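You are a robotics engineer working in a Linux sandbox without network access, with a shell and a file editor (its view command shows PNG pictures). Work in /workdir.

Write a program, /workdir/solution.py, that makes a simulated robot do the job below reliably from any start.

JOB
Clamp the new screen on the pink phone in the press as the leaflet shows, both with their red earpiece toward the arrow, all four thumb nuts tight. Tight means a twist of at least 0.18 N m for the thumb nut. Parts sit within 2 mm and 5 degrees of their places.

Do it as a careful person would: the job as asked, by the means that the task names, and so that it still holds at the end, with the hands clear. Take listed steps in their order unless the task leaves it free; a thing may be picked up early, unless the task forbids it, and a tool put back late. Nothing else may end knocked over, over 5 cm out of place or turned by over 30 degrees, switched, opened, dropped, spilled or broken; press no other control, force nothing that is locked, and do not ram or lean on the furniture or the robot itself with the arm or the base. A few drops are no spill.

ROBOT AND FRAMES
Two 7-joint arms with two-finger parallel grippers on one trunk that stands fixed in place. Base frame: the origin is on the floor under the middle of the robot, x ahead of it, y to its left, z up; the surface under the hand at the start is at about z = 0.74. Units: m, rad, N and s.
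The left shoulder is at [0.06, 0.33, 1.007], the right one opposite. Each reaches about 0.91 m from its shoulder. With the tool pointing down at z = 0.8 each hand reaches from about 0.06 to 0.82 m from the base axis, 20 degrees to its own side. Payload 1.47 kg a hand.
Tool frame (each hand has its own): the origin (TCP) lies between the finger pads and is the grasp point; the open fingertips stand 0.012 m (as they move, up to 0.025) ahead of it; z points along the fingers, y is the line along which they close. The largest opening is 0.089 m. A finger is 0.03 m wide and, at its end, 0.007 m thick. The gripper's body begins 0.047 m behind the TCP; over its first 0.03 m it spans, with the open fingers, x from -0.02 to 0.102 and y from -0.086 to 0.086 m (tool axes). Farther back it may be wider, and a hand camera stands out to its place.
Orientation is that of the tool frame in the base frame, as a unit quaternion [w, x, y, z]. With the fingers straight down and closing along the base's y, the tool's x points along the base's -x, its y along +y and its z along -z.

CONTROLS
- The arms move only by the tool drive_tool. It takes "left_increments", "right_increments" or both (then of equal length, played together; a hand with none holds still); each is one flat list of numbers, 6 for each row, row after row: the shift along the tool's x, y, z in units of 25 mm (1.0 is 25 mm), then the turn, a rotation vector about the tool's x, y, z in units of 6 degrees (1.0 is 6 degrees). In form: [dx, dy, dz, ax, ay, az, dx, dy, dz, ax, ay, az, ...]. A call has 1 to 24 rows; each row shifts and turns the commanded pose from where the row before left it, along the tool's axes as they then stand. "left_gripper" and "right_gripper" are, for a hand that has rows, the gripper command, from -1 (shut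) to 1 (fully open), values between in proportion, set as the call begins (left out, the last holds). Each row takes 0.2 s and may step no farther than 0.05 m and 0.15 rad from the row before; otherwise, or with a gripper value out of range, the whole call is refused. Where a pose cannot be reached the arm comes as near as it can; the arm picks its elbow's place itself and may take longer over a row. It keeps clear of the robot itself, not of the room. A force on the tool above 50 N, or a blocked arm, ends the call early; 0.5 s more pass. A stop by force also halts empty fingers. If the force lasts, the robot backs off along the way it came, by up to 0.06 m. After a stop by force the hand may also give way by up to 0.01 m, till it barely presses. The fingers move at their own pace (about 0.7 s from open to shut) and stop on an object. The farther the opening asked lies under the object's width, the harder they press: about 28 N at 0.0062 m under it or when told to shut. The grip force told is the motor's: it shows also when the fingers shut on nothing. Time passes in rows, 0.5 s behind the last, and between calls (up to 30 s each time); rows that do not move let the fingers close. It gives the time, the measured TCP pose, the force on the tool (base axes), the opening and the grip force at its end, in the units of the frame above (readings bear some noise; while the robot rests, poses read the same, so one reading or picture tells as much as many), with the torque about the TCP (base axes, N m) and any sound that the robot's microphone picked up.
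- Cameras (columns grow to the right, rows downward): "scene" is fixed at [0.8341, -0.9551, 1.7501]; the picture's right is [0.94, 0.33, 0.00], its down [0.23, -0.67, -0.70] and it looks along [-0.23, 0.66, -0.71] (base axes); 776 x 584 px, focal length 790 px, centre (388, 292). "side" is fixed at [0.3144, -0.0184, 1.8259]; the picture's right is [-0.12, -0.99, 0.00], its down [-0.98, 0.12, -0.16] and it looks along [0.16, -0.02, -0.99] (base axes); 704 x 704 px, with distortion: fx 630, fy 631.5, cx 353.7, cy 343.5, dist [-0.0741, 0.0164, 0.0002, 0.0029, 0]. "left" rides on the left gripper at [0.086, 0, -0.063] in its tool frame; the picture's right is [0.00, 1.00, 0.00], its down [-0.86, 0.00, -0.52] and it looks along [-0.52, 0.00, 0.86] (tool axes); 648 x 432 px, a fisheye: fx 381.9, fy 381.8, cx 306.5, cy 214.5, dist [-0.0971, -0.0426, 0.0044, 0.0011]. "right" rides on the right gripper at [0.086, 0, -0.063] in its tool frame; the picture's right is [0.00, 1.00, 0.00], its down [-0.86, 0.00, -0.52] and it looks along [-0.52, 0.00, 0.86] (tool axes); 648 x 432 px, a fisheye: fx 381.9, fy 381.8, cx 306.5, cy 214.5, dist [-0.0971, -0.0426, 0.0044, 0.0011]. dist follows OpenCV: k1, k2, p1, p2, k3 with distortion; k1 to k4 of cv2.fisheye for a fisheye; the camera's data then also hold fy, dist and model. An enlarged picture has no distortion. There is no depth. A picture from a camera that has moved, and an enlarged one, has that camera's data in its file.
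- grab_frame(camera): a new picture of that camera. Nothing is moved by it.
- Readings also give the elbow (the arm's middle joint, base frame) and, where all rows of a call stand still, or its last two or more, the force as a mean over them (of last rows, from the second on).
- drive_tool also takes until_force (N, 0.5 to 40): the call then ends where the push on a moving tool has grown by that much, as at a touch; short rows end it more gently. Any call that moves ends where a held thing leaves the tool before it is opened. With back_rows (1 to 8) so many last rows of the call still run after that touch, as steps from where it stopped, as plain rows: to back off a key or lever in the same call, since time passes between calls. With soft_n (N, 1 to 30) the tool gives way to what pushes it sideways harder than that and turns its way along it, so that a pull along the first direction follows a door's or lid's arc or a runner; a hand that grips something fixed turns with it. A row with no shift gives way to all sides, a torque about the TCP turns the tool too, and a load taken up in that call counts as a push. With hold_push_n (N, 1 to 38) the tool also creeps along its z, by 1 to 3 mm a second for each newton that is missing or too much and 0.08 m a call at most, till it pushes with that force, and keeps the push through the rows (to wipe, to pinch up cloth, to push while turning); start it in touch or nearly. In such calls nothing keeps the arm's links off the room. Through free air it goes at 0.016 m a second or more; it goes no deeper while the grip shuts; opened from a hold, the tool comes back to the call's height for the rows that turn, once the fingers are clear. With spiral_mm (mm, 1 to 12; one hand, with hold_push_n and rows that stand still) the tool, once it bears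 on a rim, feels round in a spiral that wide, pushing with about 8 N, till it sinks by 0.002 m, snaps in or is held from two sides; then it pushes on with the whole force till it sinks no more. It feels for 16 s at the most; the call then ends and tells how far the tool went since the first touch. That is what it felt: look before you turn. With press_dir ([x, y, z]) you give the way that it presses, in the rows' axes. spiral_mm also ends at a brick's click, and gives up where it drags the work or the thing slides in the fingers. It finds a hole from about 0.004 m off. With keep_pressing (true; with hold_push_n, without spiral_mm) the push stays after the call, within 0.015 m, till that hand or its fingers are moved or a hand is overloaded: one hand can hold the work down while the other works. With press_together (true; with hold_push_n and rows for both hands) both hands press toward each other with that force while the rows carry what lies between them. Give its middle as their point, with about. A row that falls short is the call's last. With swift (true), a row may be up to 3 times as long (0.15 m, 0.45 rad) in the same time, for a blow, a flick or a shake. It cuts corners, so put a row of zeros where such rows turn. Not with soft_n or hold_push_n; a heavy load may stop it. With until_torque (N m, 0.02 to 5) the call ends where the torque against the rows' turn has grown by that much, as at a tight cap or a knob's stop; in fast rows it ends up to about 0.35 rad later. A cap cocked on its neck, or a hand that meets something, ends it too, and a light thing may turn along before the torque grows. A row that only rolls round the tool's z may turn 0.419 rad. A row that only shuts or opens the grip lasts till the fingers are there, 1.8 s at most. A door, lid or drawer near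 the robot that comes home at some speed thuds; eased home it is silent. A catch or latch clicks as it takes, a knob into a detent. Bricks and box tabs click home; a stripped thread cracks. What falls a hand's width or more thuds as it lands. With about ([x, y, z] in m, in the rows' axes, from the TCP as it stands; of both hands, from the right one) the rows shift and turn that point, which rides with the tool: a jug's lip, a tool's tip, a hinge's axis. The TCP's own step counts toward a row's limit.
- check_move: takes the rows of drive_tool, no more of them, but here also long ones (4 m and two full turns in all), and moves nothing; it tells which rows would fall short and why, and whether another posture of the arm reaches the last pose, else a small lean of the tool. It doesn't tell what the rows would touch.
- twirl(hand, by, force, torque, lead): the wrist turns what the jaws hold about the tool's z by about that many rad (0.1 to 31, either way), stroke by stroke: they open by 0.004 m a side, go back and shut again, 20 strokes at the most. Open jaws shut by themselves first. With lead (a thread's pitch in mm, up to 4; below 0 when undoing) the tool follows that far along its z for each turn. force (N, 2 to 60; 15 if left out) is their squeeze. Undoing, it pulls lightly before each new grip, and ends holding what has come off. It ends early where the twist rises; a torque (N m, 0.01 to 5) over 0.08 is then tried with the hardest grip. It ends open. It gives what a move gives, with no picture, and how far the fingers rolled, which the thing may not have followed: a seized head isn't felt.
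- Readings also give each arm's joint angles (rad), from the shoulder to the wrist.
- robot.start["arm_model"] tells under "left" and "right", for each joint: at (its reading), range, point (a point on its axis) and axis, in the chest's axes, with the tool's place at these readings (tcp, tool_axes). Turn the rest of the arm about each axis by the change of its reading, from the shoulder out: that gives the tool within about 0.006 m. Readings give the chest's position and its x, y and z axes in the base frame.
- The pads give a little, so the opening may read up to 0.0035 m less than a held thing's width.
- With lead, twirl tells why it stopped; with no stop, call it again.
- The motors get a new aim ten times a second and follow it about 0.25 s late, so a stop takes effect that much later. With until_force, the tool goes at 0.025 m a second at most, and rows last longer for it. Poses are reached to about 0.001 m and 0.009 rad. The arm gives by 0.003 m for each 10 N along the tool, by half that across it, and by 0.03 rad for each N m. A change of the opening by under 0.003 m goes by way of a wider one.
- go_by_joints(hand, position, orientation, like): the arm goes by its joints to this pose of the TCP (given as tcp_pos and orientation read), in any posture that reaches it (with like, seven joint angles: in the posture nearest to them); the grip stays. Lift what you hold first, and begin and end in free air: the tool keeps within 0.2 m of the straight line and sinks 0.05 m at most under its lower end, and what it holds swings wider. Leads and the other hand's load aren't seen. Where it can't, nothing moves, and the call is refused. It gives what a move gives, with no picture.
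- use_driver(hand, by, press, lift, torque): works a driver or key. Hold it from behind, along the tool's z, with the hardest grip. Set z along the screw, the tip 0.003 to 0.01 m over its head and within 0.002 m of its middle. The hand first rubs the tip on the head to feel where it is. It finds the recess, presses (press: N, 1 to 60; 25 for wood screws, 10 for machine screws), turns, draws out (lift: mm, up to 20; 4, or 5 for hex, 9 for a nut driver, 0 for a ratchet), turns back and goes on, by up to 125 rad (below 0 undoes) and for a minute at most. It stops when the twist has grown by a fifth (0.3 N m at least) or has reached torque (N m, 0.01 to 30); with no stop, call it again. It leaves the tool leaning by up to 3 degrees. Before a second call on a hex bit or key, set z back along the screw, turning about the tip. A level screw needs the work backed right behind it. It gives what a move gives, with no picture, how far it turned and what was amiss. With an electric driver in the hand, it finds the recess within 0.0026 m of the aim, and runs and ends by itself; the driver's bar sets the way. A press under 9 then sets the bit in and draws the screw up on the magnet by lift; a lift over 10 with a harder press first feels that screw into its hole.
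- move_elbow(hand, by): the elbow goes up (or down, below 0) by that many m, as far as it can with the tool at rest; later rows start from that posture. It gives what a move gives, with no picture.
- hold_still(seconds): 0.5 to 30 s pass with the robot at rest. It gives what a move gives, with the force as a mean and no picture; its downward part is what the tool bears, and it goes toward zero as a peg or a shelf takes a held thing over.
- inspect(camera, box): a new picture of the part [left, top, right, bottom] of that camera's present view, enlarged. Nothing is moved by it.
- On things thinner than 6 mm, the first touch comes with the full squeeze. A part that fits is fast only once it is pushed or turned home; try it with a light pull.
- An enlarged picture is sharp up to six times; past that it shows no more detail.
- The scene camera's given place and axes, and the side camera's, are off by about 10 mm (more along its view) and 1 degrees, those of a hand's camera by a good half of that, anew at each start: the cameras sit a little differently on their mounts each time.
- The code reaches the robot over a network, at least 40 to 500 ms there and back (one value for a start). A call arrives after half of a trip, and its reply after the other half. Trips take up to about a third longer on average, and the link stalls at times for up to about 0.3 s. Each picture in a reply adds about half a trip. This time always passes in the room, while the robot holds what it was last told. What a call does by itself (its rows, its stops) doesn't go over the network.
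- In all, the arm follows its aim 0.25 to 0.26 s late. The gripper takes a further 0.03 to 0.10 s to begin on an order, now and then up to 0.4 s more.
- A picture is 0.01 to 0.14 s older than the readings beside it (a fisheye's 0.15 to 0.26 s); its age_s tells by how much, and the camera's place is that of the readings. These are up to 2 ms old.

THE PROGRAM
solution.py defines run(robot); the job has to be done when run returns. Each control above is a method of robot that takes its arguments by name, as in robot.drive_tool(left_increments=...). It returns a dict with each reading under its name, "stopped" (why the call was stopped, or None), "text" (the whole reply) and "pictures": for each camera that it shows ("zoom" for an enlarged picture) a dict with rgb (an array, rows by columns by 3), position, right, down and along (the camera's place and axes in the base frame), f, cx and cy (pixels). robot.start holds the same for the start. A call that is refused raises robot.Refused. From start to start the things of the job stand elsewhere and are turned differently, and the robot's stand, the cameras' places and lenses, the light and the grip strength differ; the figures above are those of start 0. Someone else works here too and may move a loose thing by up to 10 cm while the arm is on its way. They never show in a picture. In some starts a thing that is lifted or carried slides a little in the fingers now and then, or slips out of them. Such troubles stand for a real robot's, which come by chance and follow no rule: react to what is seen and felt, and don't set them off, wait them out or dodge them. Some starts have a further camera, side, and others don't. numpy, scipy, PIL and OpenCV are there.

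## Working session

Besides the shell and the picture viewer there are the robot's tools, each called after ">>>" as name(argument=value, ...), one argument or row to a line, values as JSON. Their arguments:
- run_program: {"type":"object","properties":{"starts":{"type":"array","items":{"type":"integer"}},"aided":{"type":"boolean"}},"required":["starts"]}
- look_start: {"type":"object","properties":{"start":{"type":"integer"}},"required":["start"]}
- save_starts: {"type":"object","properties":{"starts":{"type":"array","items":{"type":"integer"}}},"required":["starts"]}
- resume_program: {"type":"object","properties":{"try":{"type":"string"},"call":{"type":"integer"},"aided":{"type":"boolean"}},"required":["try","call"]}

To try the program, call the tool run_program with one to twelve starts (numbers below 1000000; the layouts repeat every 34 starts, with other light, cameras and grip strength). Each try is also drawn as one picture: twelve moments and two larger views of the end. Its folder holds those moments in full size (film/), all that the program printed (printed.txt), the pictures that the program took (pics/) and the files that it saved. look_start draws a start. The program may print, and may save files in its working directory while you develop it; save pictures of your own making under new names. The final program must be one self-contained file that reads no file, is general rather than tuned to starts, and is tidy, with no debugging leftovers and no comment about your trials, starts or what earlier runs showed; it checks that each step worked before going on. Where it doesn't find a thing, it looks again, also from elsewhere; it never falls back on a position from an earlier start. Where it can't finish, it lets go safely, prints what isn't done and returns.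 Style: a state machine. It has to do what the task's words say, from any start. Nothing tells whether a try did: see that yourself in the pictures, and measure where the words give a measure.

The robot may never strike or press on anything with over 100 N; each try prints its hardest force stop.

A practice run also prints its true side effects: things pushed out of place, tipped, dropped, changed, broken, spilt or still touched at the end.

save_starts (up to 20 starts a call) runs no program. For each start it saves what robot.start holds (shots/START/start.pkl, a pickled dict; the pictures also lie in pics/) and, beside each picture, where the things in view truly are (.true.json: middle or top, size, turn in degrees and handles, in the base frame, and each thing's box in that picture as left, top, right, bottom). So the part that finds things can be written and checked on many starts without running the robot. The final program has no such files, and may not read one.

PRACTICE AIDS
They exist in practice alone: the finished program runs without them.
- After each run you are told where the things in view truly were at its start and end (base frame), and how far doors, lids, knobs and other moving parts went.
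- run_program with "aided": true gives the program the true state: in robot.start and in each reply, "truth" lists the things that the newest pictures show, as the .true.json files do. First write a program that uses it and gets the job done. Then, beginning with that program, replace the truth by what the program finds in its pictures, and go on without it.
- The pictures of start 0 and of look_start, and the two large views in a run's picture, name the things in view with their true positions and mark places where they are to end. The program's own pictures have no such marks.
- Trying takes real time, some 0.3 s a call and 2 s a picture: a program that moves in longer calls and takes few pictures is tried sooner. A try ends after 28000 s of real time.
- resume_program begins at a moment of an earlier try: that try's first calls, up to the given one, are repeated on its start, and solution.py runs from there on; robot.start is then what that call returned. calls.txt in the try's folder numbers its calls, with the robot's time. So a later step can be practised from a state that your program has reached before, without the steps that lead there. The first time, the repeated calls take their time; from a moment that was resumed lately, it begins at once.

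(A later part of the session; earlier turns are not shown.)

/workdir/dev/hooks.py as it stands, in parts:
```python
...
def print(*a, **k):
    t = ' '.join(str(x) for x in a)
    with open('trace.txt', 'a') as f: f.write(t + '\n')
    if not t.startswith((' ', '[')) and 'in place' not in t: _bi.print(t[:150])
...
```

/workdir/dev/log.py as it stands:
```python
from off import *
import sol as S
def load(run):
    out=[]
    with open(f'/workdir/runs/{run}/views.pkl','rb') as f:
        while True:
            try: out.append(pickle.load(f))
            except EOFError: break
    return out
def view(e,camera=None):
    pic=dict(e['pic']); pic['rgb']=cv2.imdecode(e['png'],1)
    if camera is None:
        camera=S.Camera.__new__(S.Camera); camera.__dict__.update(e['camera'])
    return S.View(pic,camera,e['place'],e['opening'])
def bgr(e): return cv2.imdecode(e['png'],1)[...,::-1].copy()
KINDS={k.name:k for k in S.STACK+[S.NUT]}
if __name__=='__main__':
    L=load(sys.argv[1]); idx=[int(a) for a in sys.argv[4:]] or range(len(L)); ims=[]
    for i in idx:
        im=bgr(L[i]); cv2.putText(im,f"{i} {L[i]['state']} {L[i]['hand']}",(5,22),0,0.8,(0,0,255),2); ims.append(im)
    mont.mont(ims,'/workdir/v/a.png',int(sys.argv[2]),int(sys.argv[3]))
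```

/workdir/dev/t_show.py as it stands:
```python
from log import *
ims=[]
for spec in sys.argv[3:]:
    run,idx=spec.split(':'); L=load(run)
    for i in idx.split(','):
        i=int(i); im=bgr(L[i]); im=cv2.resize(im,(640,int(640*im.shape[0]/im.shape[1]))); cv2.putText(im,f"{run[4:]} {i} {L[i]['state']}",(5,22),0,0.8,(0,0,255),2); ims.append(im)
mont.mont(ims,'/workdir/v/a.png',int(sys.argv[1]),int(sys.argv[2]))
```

View /workdir/v/a.png

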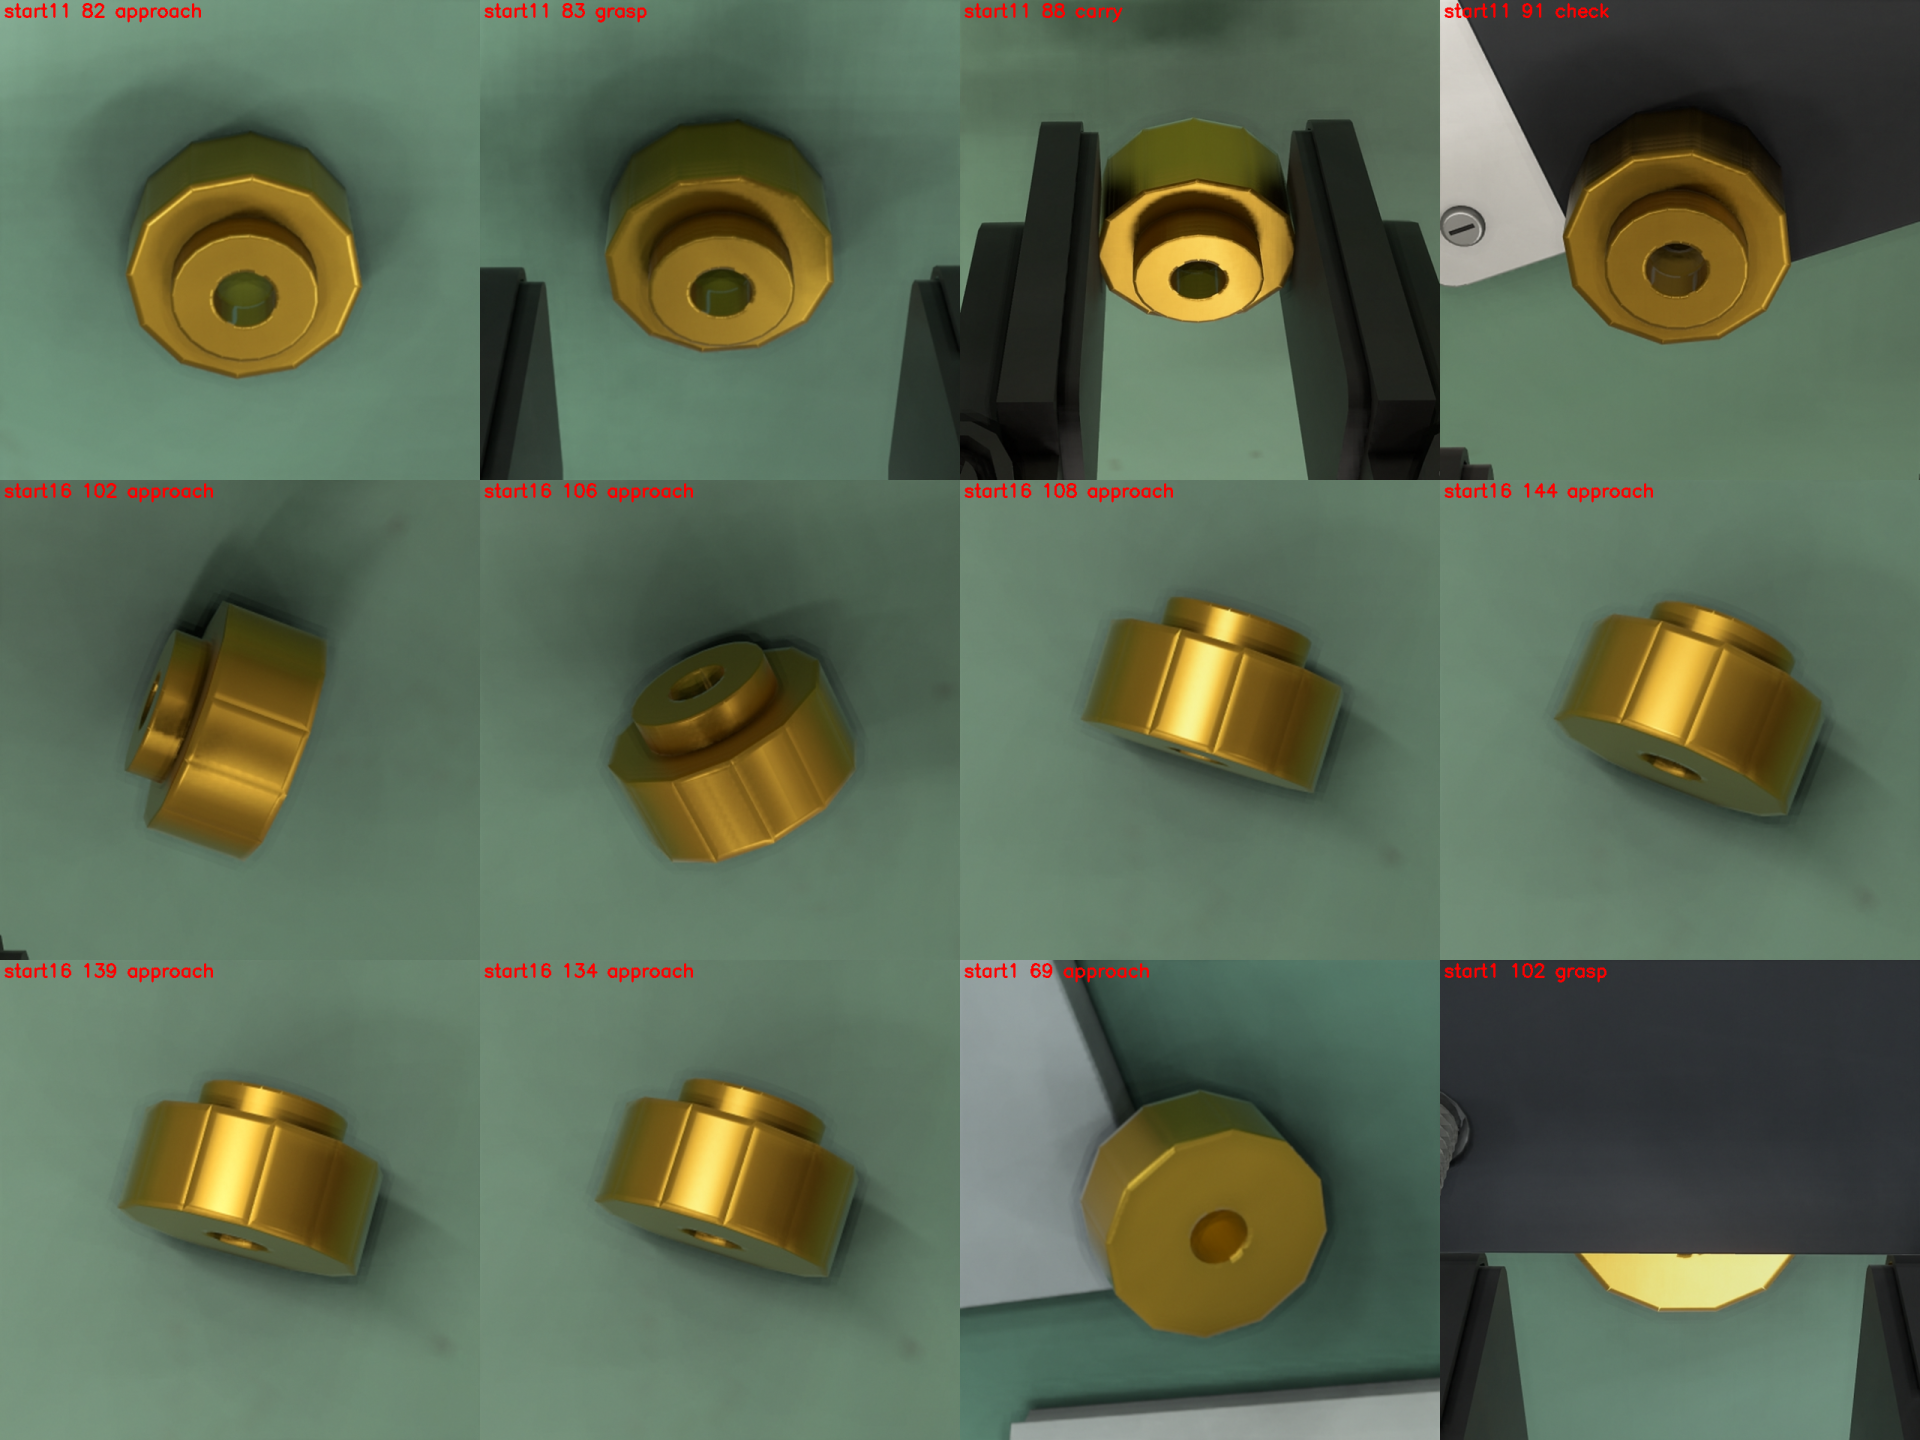

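```bash
cd /workdir && f() { cut -c1-200 runs/$1/trace.txt | grep -v "settle [0-9]* calls\|NEXT_PART\|in place\|   tool \[\|RECOVER\|hold_push_n': [45]\|until_force\|twirl\|START_NUT\|RUN_DOWN\|   miss" ; }; f 013_start4 | awk '/FIND pressure/{p=1} p' | head -96 | grep -v "measure.*hold"; echo ....6; f 013_start6 | grep -B7 -A9 "no grasp fits\|left the fingers" | grep -v "measure.*hold"| head -60; echo ....8;  f 013_start8 | grep -B4 -A3 "no longer"; echo ...12; f 013_start12 | grep -B9 -A18 "does not sit"
```

```text
[c182 312s/302s] FIND pressure plate left
   found [ 671.34 -150.74  746.04] y94.4 t3.2
[c182 316s/302s] APPROACH pressure plate left
   measure #52 [ 672.73 -130.03  752.16] y93.0 t1.0 share 0.75 err [ 1.02 -0.04 -0.84] truth y-87.0 t0 
   grasp right [ 673.5  -130.05  797.2 ] y13.0 t1.0 in part [ 0.    0.   45.05] y-80.0 t0.0 stretch 0.574
[c188 329s/316s] GRASP pressure plate right
   measure #53 [ 671.78 -130.23  752.1 ] y93.0 t0.2 share 0.65 err [-0.22 -0.31 -0.9 ] truth y-87.0 t0 
GRASP: the pressure plate has left the fingers
[c201 343s/337s] FIND pressure plate right
   found [ 672.14 -129.05  751.83] y93.8 t1.4
[c201 344s/337s] APPROACH pressure plate right
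   measure #56 [ 671.87 -129.81  752.43] y93.9 t0.9 share 0.77 err [ 1.08  0.04 -0.57] truth y-86.0 t0 
   grasp right [ 672.42 -130.21  797.47] y33.9 t0.9 in part [ 0.    0.   45.05] y-60.0 t0.0 stretch 0.571
[c206 354s/343s] GRASP pressure plate right
   measure #57 [ 671.35 -129.58  752.01] y94.1 t0.2 share 0.75 err [ 0.38  0.38 -0.99] truth y-86.0 t0 
[c217 370s/361s] CARRY pressure plate right
[c219 373s/362s] SEAT pressure plate right
   lower gap -0.7 [579.94  94.64 775.15] y90.3 t0.1 F [-0.1, 0.6, -1.3]
[c229 388s/378s] CHECK pressure plate right
   measure #61 [579.9   94.69 774.38] y90.3 t0.1 share 0.61 err [-0.07 -0.33 -1.62] truth y-90.0 t0 
[c231 392s/379s] FIND thumb nut right
   found [ 735.56 -250.93  742.74] y0.2 t2.6
[c231 393s/379s] APPROACH thumb nut right
   measure #63 [ 735.48 -248.34  745.83] y3.2 t0.5 share 0.94 err [ 0.55 -0.34  0.33] truth y170.0 t0 
   measure #65 [ 735.4  -248.43  746.2 ] y3.3 t0.6 share 0.92 err [ 0.48 -0.42  0.69] truth y170.0 t0 
   grasp right [ 735.4  -248.43  774.78] y-20.0 t0.0 in part [ 0.    0.   28.58] y-20.0 t0.0 stretch 0.604
[c241 412s/396s] GRASP thumb nut right
   measure #66 [ 735.8  -248.53  746.14] y3.8 t0.8 share 0.94 err [ 0.9  -0.56  0.64] truth y170.0 t0 
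[c248 421s/409s] CARRY thumb nut right
[c250 425s/410s] SEAT thumb nut right
   lower gap 0.3 [624.38  43.19 790.09] y57.2 t0.5 F [-1.0, 0.2, 2.3]
[c264 533s/560s] CHECK thumb nut right
   measure #70 [624.11  42.87 784.65] y63.5 t0.6 share 0.92 err [ 0.18 -0.17  0.15] truth y-178.0 t0 
[c266 536s/561s] FIND thumb nut right
   found [ 762.96 -341.5   738.32] y7.0 t0.8
[c266 536s/561s] APPROACH thumb nut right
   measure #72 [ 763.05 -341.5   739.88] y9.6 t0.4 share 0.91 err [ 0.1  -0.49  0.38] truth y156.0 t0 
   grasp right [ 760.84 -341.5   768.33] y-0.0 t6.0 in part [-2.2   0.   28.44] y-0.0 t6.0 stretch 0.599
[c271 547s/571s] GRASP thumb nut right
   measure #73 [ 763.32 -341.31  740.13] y8.5 t0.4 share 0.90 err [ 0.37 -0.33  0.63] truth y156.0 t0 
[c279 556s/585s] CARRY thumb nut right
[c281 559s/586s] SEAT thumb nut right
      call 282 drive_tool {} ['stopped in row 7 (right hand): the held thing left the tool; the commanded pose is now the measured one'] [0.7301, -0.2352, 0.844] F [-0.4, 1.5, -0.3] T [-0.17, -0.03, -
SEAT: the thumb nut has left the fingers
[c286 563s/594s] FIND thumb nut right
   found [ 762.38 -340.89  738.22] y0.3 t1.2
[c286 563s/594s] APPROACH thumb nut right
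   measure #77 [ 761.89 -341.05  739.9 ] y10.8 t0.4 share 0.92 err [-0.06 -0.07  0.4 ] truth y157.0 t0 
   grasp right [ 759.68 -341.05  768.35] y-0.0 t6.0 in part [-2.2   0.   28.44] y-0.0 t6.0 stretch 0.598
[c291 571s/601s] GRASP thumb nut right
   measure #78 [ 762.03 -341.19  740.27] y7.2 t0.4 share 0.90 err [ 0.09 -0.19  0.77] truth y157.0 t0 
[c299 581s/615s] CARRY thumb nut right
[c301 584s/616s] SEAT thumb nut right
   lower gap 0.1 [624.37 147.13 789.97] y63.0 t1.1 F [0.6, 1.2, 3.0]
[c315 683s/762s] CHECK thumb nut right
   measure #82 [624.08 146.81 785.48] y58.5 t0.2 share 0.91 err [ 0.1  -0.18 -0.02] truth y134.0 t0 
[c317 686s/763s] FIND thumb nut right
   found [ 454.25 -374.68  738.37] y18.8 t12.3
[c317 686s/763s] APPROACH thumb nut right
   measure #84 [ 469.85 -371.84  739.28] y4.9 t0.6 share 0.92 err [-0.19  0.22 -0.22] truth y153.0 t0 
   grasp right [ 469.85 -371.84  767.86] y40.0 t0.0 in part [ 0.    0.   28.58] y40.0 t0.0 stretch 0.336
[c322 695s/773s] GRASP thumb nut right
   measure #85 [ 469.92 -371.65  740.14] y3.7 t1.2 share 0.94 err [0.04 0.45 0.64] truth y153.0 t0 
[c330 703s/787s] CARRY thumb nut right
[c332 705s/788s] SEAT thumb nut right
      call 333 drive_tool {} ['stopped in row 17 (right hand): the held thing left the tool; the commanded pose is now the measured one'] [0.5164, 0.0137, 0.8505] F [-1.5, 2.0, 0.1] T [-0.17, -0.11, -
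SEAT: the thumb nut has left the fingers
[c337 712s/797s] FIND thumb nut right
   found [ 501.94 -114.51  741.62] y4.7 t1.9
[c337 712s/797s] APPROACH thumb nut right
   measure #89 [ 502.53 -112.22  746.53] y1.7 t1.4 share 0.88 err [-0.35 -0.35  1.03] truth y151.0 t0 
   grasp left [ 502.53 -112.22  778.42] y-40.0 t0.0 in part [ 0.   0.  31.9] y-40.0 t0.0 stretch 0.550
[c343 724s/811s] GRASP thumb nut left
   measure #90 [ 503.19 -112.54  746.4 ] y2.8 t0.4 share 0.93 err [ 0.23 -0.57  0.9 ] truth y151.0 t0 
[c354 732s/829s] CARRY thumb nut left
[c356 735s/830s] SEAT thumb nut left
   lower gap 0.3 [536.55  42.33 790.15] y-0.7 t0.5 F [-0.8, -0.2, 1.0]
[c373 835s/974s] CHECK thumb nut left
   measure #94 [535.97  42.66 784.6 ] y2.1 t0.8 share 0.92 err [-0.06 -0.44  0.1 ] truth y79.0 t0 
[c375 838s/976s] FIND thumb nut left
   found [ 880.44 -140.43  732.55] y-5.2 t20.1
[c375 839s/976s] APPROACH thumb nut left
....6
   lower gap 0.3 [723.99  92.8  790.41] y35.4 t3.0 F [-0.6, 0.5, -0.2]
[c262 503s/522s] CHECK thumb nut left
   measure #65 [723.69  92.88 784.85] y31.3 t0.5 share 0.94 err [-0.36 -0.15  0.35] truth y119.0 t0 
[c264 505s/523s] FIND thumb nut left
   found [669.21 204.91 747.05] y-5.3 t5.3
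[c264 506s/523s] APPROACH thumb nut left
APPROACH: the thumb nut lies where no grasp fits
[c266 509s/527s] FIND thumb nut left
   found [770.59  20.6  740.89] y-2.2 t7.2
[c266 510s/527s] APPROACH thumb nut left
   measure #68 [768.39  15.42 744.26] y90.5 t36.9 share 0.95 err [-0.51 -0.08 -0.74] truth y-140.0 t37 
   measure #70 [768.23  15.   745.67] y144.7 t36.9 share 0.92 err [-0.67 -0.5   0.66] truth y-140.0 t37 
   grasp left [767.64  31.4  771.78] y-108.7 t13.0 in part [-0.94  2.58 30.72] y110.0 t30.0 stretch 0.642
[c279 541s/562s] GRASP thumb nut left
   measure #71 [767.87  14.99 745.51] y144.4 t36.3 share 0.92 err [-1.01 -0.57  0.55] truth y-140.0 t37 
[c287 550s/579s] CARRY thumb nut left
--
   lower gap 0.6 [636.32  92.28 790.72] y-0.3 t0.4 F [0.4, -0.5, -0.7]
[c394 852s/997s] CHECK thumb nut left
   measure #93 [635.76  93.02 784.94] y0.7 t0.7 share 0.94 err [-0.33  0.02  0.43] truth y108.0 t0 
[c396 854s/998s] FIND thumb nut left
   found [669.21 204.91 747.05] y-5.3 t5.3
[c396 857s/998s] APPROACH thumb nut left
APPROACH: the thumb nut lies where no grasp fits
[c398 861s/1002s] FIND thumb nut left
   found [741.83  34.68 776.79] y11.0 t4.1
[c398 864s/1002s] APPROACH thumb nut left
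   measure #97 [ 628.87 -233.21  744.84] y3.9 t43.3 share 0.89 err [-0.39 -0.3  -0.7 ] truth y-155.0 t43 
   measure #99 [ 630.05 -233.03  743.8 ] y11.6 t41.9 share 0.91 err [ 0.64 -0.01 -1.62] truth y-155.0 t43 
   measure #101 [ 629.36 -233.65  744.04] y-85.5 t41.6 share 0.94 err [ 0.02 -0.58 -1.35] truth y-155.0 t43 
   grasp right [ 631.41 -246.48  770.73] y94.5 t41.6 in part [-8.    0.   28.58] y-180.0 t0.0 stretch 0.525
[c419 927s/1056s] GRASP thumb nut right
   measure #102 [ 629.69 -233.77  744.41] y-77.8 t41.4 share 0.92 err [ 0.36 -0.69 -0.96] truth y-155.0 t43 
--
   grasp left [ 511.26 -148.67  769.32] y-50.0 t0.0 in part [ 0.    0.   28.58] y-50.0 t0.0 stretch 0.582
[c443 964s/1107s] GRASP thumb nut left
   measure #106 [ 511.35 -148.5   740.55] y3.7 t0.3 share 0.93 err [ 0.37 -0.53  1.05] truth y19.0 t0 
[c454 974s/1124s] CARRY thumb nut left
[c456 977s/1125s] SEAT thumb nut left
      call 457 drive_tool {} ['stopped in row 7 (left hand): the held thing left the tool; the commanded pose is now the measured one'] [0.5474, -0.0536, 0.8401] F [2.3, 1.4, 0.8] T [-0.13, 0.13, -0.0
SEAT: the thumb nut has left the fingers
[c461 981s/1133s] FIND thumb nut left
   found [ 513.2  -149.69  737.9 ] y2.0 t0.8
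[c461 982s/1133s] APPROACH thumb nut left
   measure #110 [ 513.32 -149.6   740.55] y1.5 t0.4 share 0.92 err [ 0.32 -0.65  1.05] truth y18.0 t0 
   grasp left [ 513.32 -149.6   769.13] y-50.0 t0.0 in part [ 0.    0.   28.58] y-50.0 t0.0 stretch 0.584
[c466 988s/1139s] GRASP thumb nut left
   measure #111 [ 513.48 -149.56  740.94] y1.5 t0.3 share 0.93 err [ 0.46 -0.6   1.44] truth y18.0 t0 
[c475 996s/1152s] CARRY thumb nut left
....8
   measure #100 [535.65  97.14 784.69] y57.7 t2.3 share 0.86 err [-0.28 -0.15  0.18] truth y-34.0 t0 
[c407 919s/1083s] FIND thumb nut right
   found [ 527.22 -362.59  742.97] y-1.1 t8.1
[c407 920s/1083s] APPROACH thumb nut right
APPROACH: the thumb nut is no longer there
[c414 927s/1096s] FIND thumb nut right
   found [ 213.7  -538.11  741.96] y-19.3 t5.7
[c414 927s/1096s] APPROACH thumb nut right
APPROACH: the thumb nut is no longer there
[c421 938s/1109s] FIND thumb nut right
   found [581.91 -89.58 750.73] y-0.1 t9.4
[c421 941s/1109s] APPROACH thumb nut right
...12
   measure #53 [ 521.   -366.71  771.62] y5.1 t3.1 share 0.70 err [-0.1   0.37 -1.4 ] truth y5.0 t3 hold [-1.85  0.01 45.31] y-10.4 t3.0
[c197 343s/356s] SEAT pressure plate right
   measure #54 [630.86  94.58 802.77] y89.9 t0.4 share 0.68 err [-0.26 -0.45 -1.23] truth y90.0 t0 hold [-1.71 -0.01 45.31] y-10.3 t3.1
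   measure #55 [630.43  95.01 793.25] y89.9 t0.2 share 0.68 err [ 0.47 -0.94 -0.75] truth y90.0 t0 hold [-1.69 -0.05 45.33] y-10.3 t3.1
   lower gap 3.0 [629.82  95.55 778.95] y89.9 t0.1 F [0.5, 0.2, -0.6]
      call 211 drive_tool {'hold_push_n': 6, 'soft_n': 1.5} [] [0.6298, 0.0947, 0.8243] F [-0.7, -0.6, 3.4] T [-0.04, 0.24, 0.03] w 0.0257
   measure #56 [630.16  95.69 778.86] y89.9 t0.2 share 0.55 err [ 0.15 -0.26 -1.14] truth y90.0 t0 hold [-1.8  -0.05 45.42] y-10.3 t3.7
[c215 374s/387s] CHECK pressure plate right
   measure #57 [630.26  95.56 778.97] y89.9 t0.1 share 0.57 err [ 0.27 -0.4  -1.03] truth y90.0 t0 
CHECK: the pressure plate does not sit right
[c219 379s/391s] FIND pressure plate right
   found [630.07  95.81 778.76] y89.9 t0.0
[c219 380s/391s] APPROACH pressure plate right
   measure #60 [629.26  95.8  778.55] y89.9 t0.3 share 0.66 err [-0.83 -0.18 -1.45] truth y90.0 t0 
   grasp left [629.02  95.86 823.6 ] y-20.1 t0.3 in part [ 0.   -0.   45.05] y-110.0 t0.0 stretch 0.542
[c225 397s/406s] GRASP pressure plate left
   measure #61 [629.36  95.84 778.78] y90.0 t0.3 share 0.59 err [-0.71 -0.12 -1.22] truth y90.0 t0 
[c232 411s/424s] CARRY pressure plate left
   measure #62 [629.62  96.13 804.32] y90.1 t0.4 share 0.73 err [-0.46  0.2  -0.68] truth y90.0 t0 hold [ 0.41  0.15 45.19] y-110.0 t0.3
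[c234 415s/425s] SEAT pressure plate left
   measure #63 [630.68  94.51 801.75] y90.0 t0.4 share 0.75 err [-0.4   0.59 -1.25] truth y90.0 t0 hold [ 0.46  0.15 45.16] y-110.0 t0.3
   measure #64 [629.68  94.75 792.7 ] y90.1 t0.2 share 0.76 err [-0.33  0.7  -1.3 ] truth y90.0 t0 hold [ 0.43  0.15 45.2 ] y-110.0 t0.3
   lower gap 2.9 [630.24  94.29 778.8 ] y90.0 t0.2 F [0.0, 0.8, -0.1]
[c250 435s/448s] CHECK pressure plate left
   measure #65 [630.54  93.89 778.61] y90.0 t0.3 share 0.61 err [-0.54 -0.11 -1.39] truth y90.0 t0 
[c252 437s/449s] FIND thumb nut left
   found [519.22  -4.06 736.62] y-0.0 t0.9
[c252 437s/449s] APPROACH thumb nut left
```

```bash
cd /workdir && cut -c1-200 runs/013_start12/trace.txt | grep "lower gap\|   miss\|CHECK\|twirl" | head -40; cd dev; python3 - <<'EOF'
from log import *
L=load('013_start12')
for i in (49,50,51,54,57,60,65,66,70,74,80,90):
    e=L[i]; print(i,e['state'],e['kind'],[(t['name'][:9],t['centre'],t['tilt']) for t in (e['truth'] or []) if abs(t['centre'][0]-0.63)<0.01 and abs(t['centre'][1]-0.095)<0.01])
EOF
python3 t_show.py 3 640 013_start12:49,55,57
```

```text
   lower gap -0.2 [630.41  94.47 751.74] y-89.9 t0.2 F [-0.8, -0.5, 1.7]
[c92 157s/174s] CHECK green silicone pad left
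   miss [ 0.35  0.21 -0.16] y0.0 t0.2
   lower gap -0.1 [630.41  94.73 756.82] y89.8 t0.2 F [0.9, -1.3, -0.2]
[c120 212s/223s] CHECK pink phone left
   miss [-0.23 -0.16  0.02] y-0.1 t0.3
   lower gap -0.3 [630.73  94.42 764.64] y89.9 t0.1 F [-0.7, 1.0, 0.2]
[c152 270s/279s] CHECK new screen left
   miss [-0.22  0.12 -0.48] y0.0 t0.3
   lower gap -0.0 [630.62  95.3  767.9 ] y90.2 t0.1 F [1.0, -0.1, 0.9]
[c180 315s/328s] CHECK yellow foam pad right
   miss [ 0.45 -0.38  0.36] y0.0 t0.2
   lower gap 3.0 [629.82  95.55 778.95] y89.9 t0.1 F [0.5, 0.2, -0.6]
[c215 374s/387s] CHECK pressure plate right
CHECK: the pressure plate does not sit right
   lower gap 2.9 [630.24  94.29 778.8 ] y90.0 t0.2 F [0.0, 0.8, -0.1]
[c250 435s/448s] CHECK pressure plate left
   miss [-0.92 -0.36  2.7 ] y0.0 t0.3
   lower gap 0.6 [586.73 146.82 790.46] y-8.5 t0.4 F [0.4, 0.1, 0.1]
      call 301 twirl {'by': 31.0, 'torque': 0.06} ['fingers rolled: 9.25', 'strokes: 6', 'stopped: the twist at the wrist rose to the torque asked for'] [0.5867, 0.1467, 0.8164] F [0.3, 0.6, 0.1] T [-
[c303 547s/578s] CHECK thumb nut right
   miss [ 0.14 -0.28 -2.02] y-0.7 t0.2
      call 317 twirl {'by': 19.353885361280113, 'torque': 0.06} ['fingers rolled: 0.0', 'strokes: 2', 'stopped: the twist at the wrist rose to the torque asked for'] [0.5861, 0.1468, 0.8179] F [-0.5, 
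[c319 572s/615s] CHECK thumb nut left
   miss [ 0.08  0.43 -1.56] y4.6 t0.9
      call 331 twirl {'by': 23.47235270665741, 'torque': 0.06} ['fingers rolled: 0.0', 'strokes: 2', 'stopped: the twist at the wrist rose to the torque asked for'] [0.5862, 0.1462, 0.8186] F [-0.2, 0
[c333 596s/644s] CHECK thumb nut left
   miss [-0.03  0.39 -1.91] y9.0 t1.4
      call 344 twirl {'by': 20.0342281904837, 'torque': 0.06} ['fingers rolled: 18.326', 'strokes: 7'] [0.5862, 0.147, 0.8144] F [-0.6, 0.1, 0.2] T [0.0, 0.01, -0.01] w 0.0373
      call 345 twirl {'by': 1.7082281904836982, 'torque': 0.06} ['fingers rolled: 1.71', 'strokes: 2'] [0.586, 0.1471, 0.8143] F [0.6, -0.4, 0.2] T [0.0, -0.03, 0.03] w 0.0368
[c347 666s/745s] CHECK thumb nut left
   miss [ 0.43  0.2  -5.  ] y-0.6 t1.0
   lower gap 0.2 [674.66  43.29 790.08] y-1.6 t0.1 F [0.2, 0.0, 0.2]
      call 379 twirl {'by': 31.0, 'torque': 0.06} ['fingers rolled: 17.977', 'strokes: 7'] [0.6741, 0.0428, 0.8156] F [-0.1, 0.4, -0.1] T [-0.02, 0.05, -0.01] w 0.037
      call 380 twirl {'by': 15.323882128052102, 'torque': 0.06} ['fingers rolled: 12.06', 'strokes: 7'] [0.6733, 0.0429, 0.8143] F [0.7, 1.0, -0.4] T [0.0, 0.02, -0.02] w 0.0369
      call 381 twirl {'by': 3.263882128052101, 'torque': 0.06} ['fingers rolled: 3.264', 'strokes: 3'] [0.6742, 0.043, 0.8141] F [0.7, -0.1, -1.0] T [-0.01, 0.0, 0.0] w 0.0394
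[c383 806s/948s] CHECK thumb nut right
   miss [ 0.1  -0.16 -5.44] y-2.2 t0.2
   lower gap 0.0 [586.74  43.04 789.96] y28.2 t0.5 F [0.2, -0.3, -0.1]
      call 411 twirl {'by': 30.476632430537077, 'torque': 0.06} ['fingers rolled: 17.977', 'strokes: 7'] [0.5864, 0.0434, 0.8166] F [-0.2, -0.4, 0.5] T [0.05, 0.0, -0.01] w 0.0373
49 check yellow foam pad [('green sil', [0.63, 0.095, 0.754], 0), ('open pink', [0.63, 0.095, 0.761], 0), ('new scree', [0.63, 0.095, 0.766], 0), ('yellow fo', [0.631, 0.095, 0.772], 0)]
50 approach pressure plate [('green sil', [0.63, 0.095, 0.754], 0), ('open pink', [0.63, 0.095, 0.761], 0), ('new scree', [0.63, 0.095, 0.766], 0), ('yellow fo', [0.631, 0.095, 0.772], 0)]
51 approach pressure plate [('green sil', [0.63, 0.095, 0.754], 0), ('open pink', [0.63, 0.095, 0.761], 0), ('new scree', [0.63, 0.095, 0.766], 0), ('yellow fo', [0.631, 0.095, 0.772], 0)]
54 seat pressure plate [('green sil', [0.63, 0.095, 0.754], 0), ('open pink', [0.63, 0.095, 0.761], 0), ('new scree', [0.63, 0.095, 0.766], 0), ('yellow fo', [0.631, 0.095, 0.772], 0), ('pressure ', [0.631, 0.095, 0.821], 0)]
57 check pressure plate [('green sil', [0.63, 0.095, 0.754], 0), ('open pink', [0.63, 0.095, 0.761], 0), ('new scree', [0.63, 0.095, 0.766], 0), ('yellow fo', [0.631, 0.095, 0.772], 0), ('pressure ', [0.63, 0.096, 0.797], 0)]
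60 approach pressure plate [('green sil', [0.63, 0.095, 0.754], 0), ('open pink', [0.63, 0.095, 0.761], 0), ('new scree', [0.63, 0.095, 0.766], 0), ('yellow fo', [0.631, 0.095, 0.772], 0), ('pressure ', [0.63, 0.096, 0.797], 0)]
65 check pressure plate [('green sil', [0.63, 0.095, 0.754], 0), ('open pink', [0.63, 0.095, 0.761], 0), ('new scree', [0.63, 0.095, 0.766], 0), ('yellow fo', [0.631, 0.095, 0.772], 0), ('pressure ', [0.631, 0.094, 0.797], 0)]
66 approach thumb nut [('green sil', [0.63, 0.095, 0.754], 0), ('open pink', [0.63, 0.095, 0.761], 0), ('new scree', [0.63, 0.095, 0.766], 0), ('yellow fo', [0.631, 0.095, 0.772], 0), ('pressure ', [0.631, 0.094, 0.797], 0)]
70 seat thumb nut [('green sil', [0.63, 0.095, 0.754], 0), ('open pink', [0.63, 0.095, 0.761], 0), ('new scree', [0.63, 0.095, 0.766], 0), ('yellow fo', [0.631, 0.095, 0.772], 0), ('pressure ', [0.631, 0.094, 0.797], 0)]
74 seat thumb nut [('green sil', [0.63, 0.095, 0.754], 0), ('open pink', [0.63, 0.095, 0.761], 0), ('new scree', [0.63, 0.095, 0.766], 0), ('yellow fo', [0.631, 0.095, 0.772], 0), ('pressure ', [0.631, 0.094, 0.797], 0)]
80 check thumb nut [('green sil', [0.63, 0.095, 0.754], 0), ('open pink', [0.63, 0.095, 0.761], 0), ('new scree', [0.63, 0.095, 0.766], 0), ('yellow fo', [0.63, 0.095, 0.772], 0), ('pressure ', [0.63, 0.094, 0.793], 0)]
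90 grasp thumb nut [('green sil', [0.63, 0.095, 0.754], 0), ('open pink', [0.63, 0.095, 0.761], 0), ('new scree', [0.63, 0.095, 0.766], 0), ('yellow fo', [0.63, 0.095, 0.772], 0), ('pressure ', [0.63, 0.094, 0.793], 0)]
```

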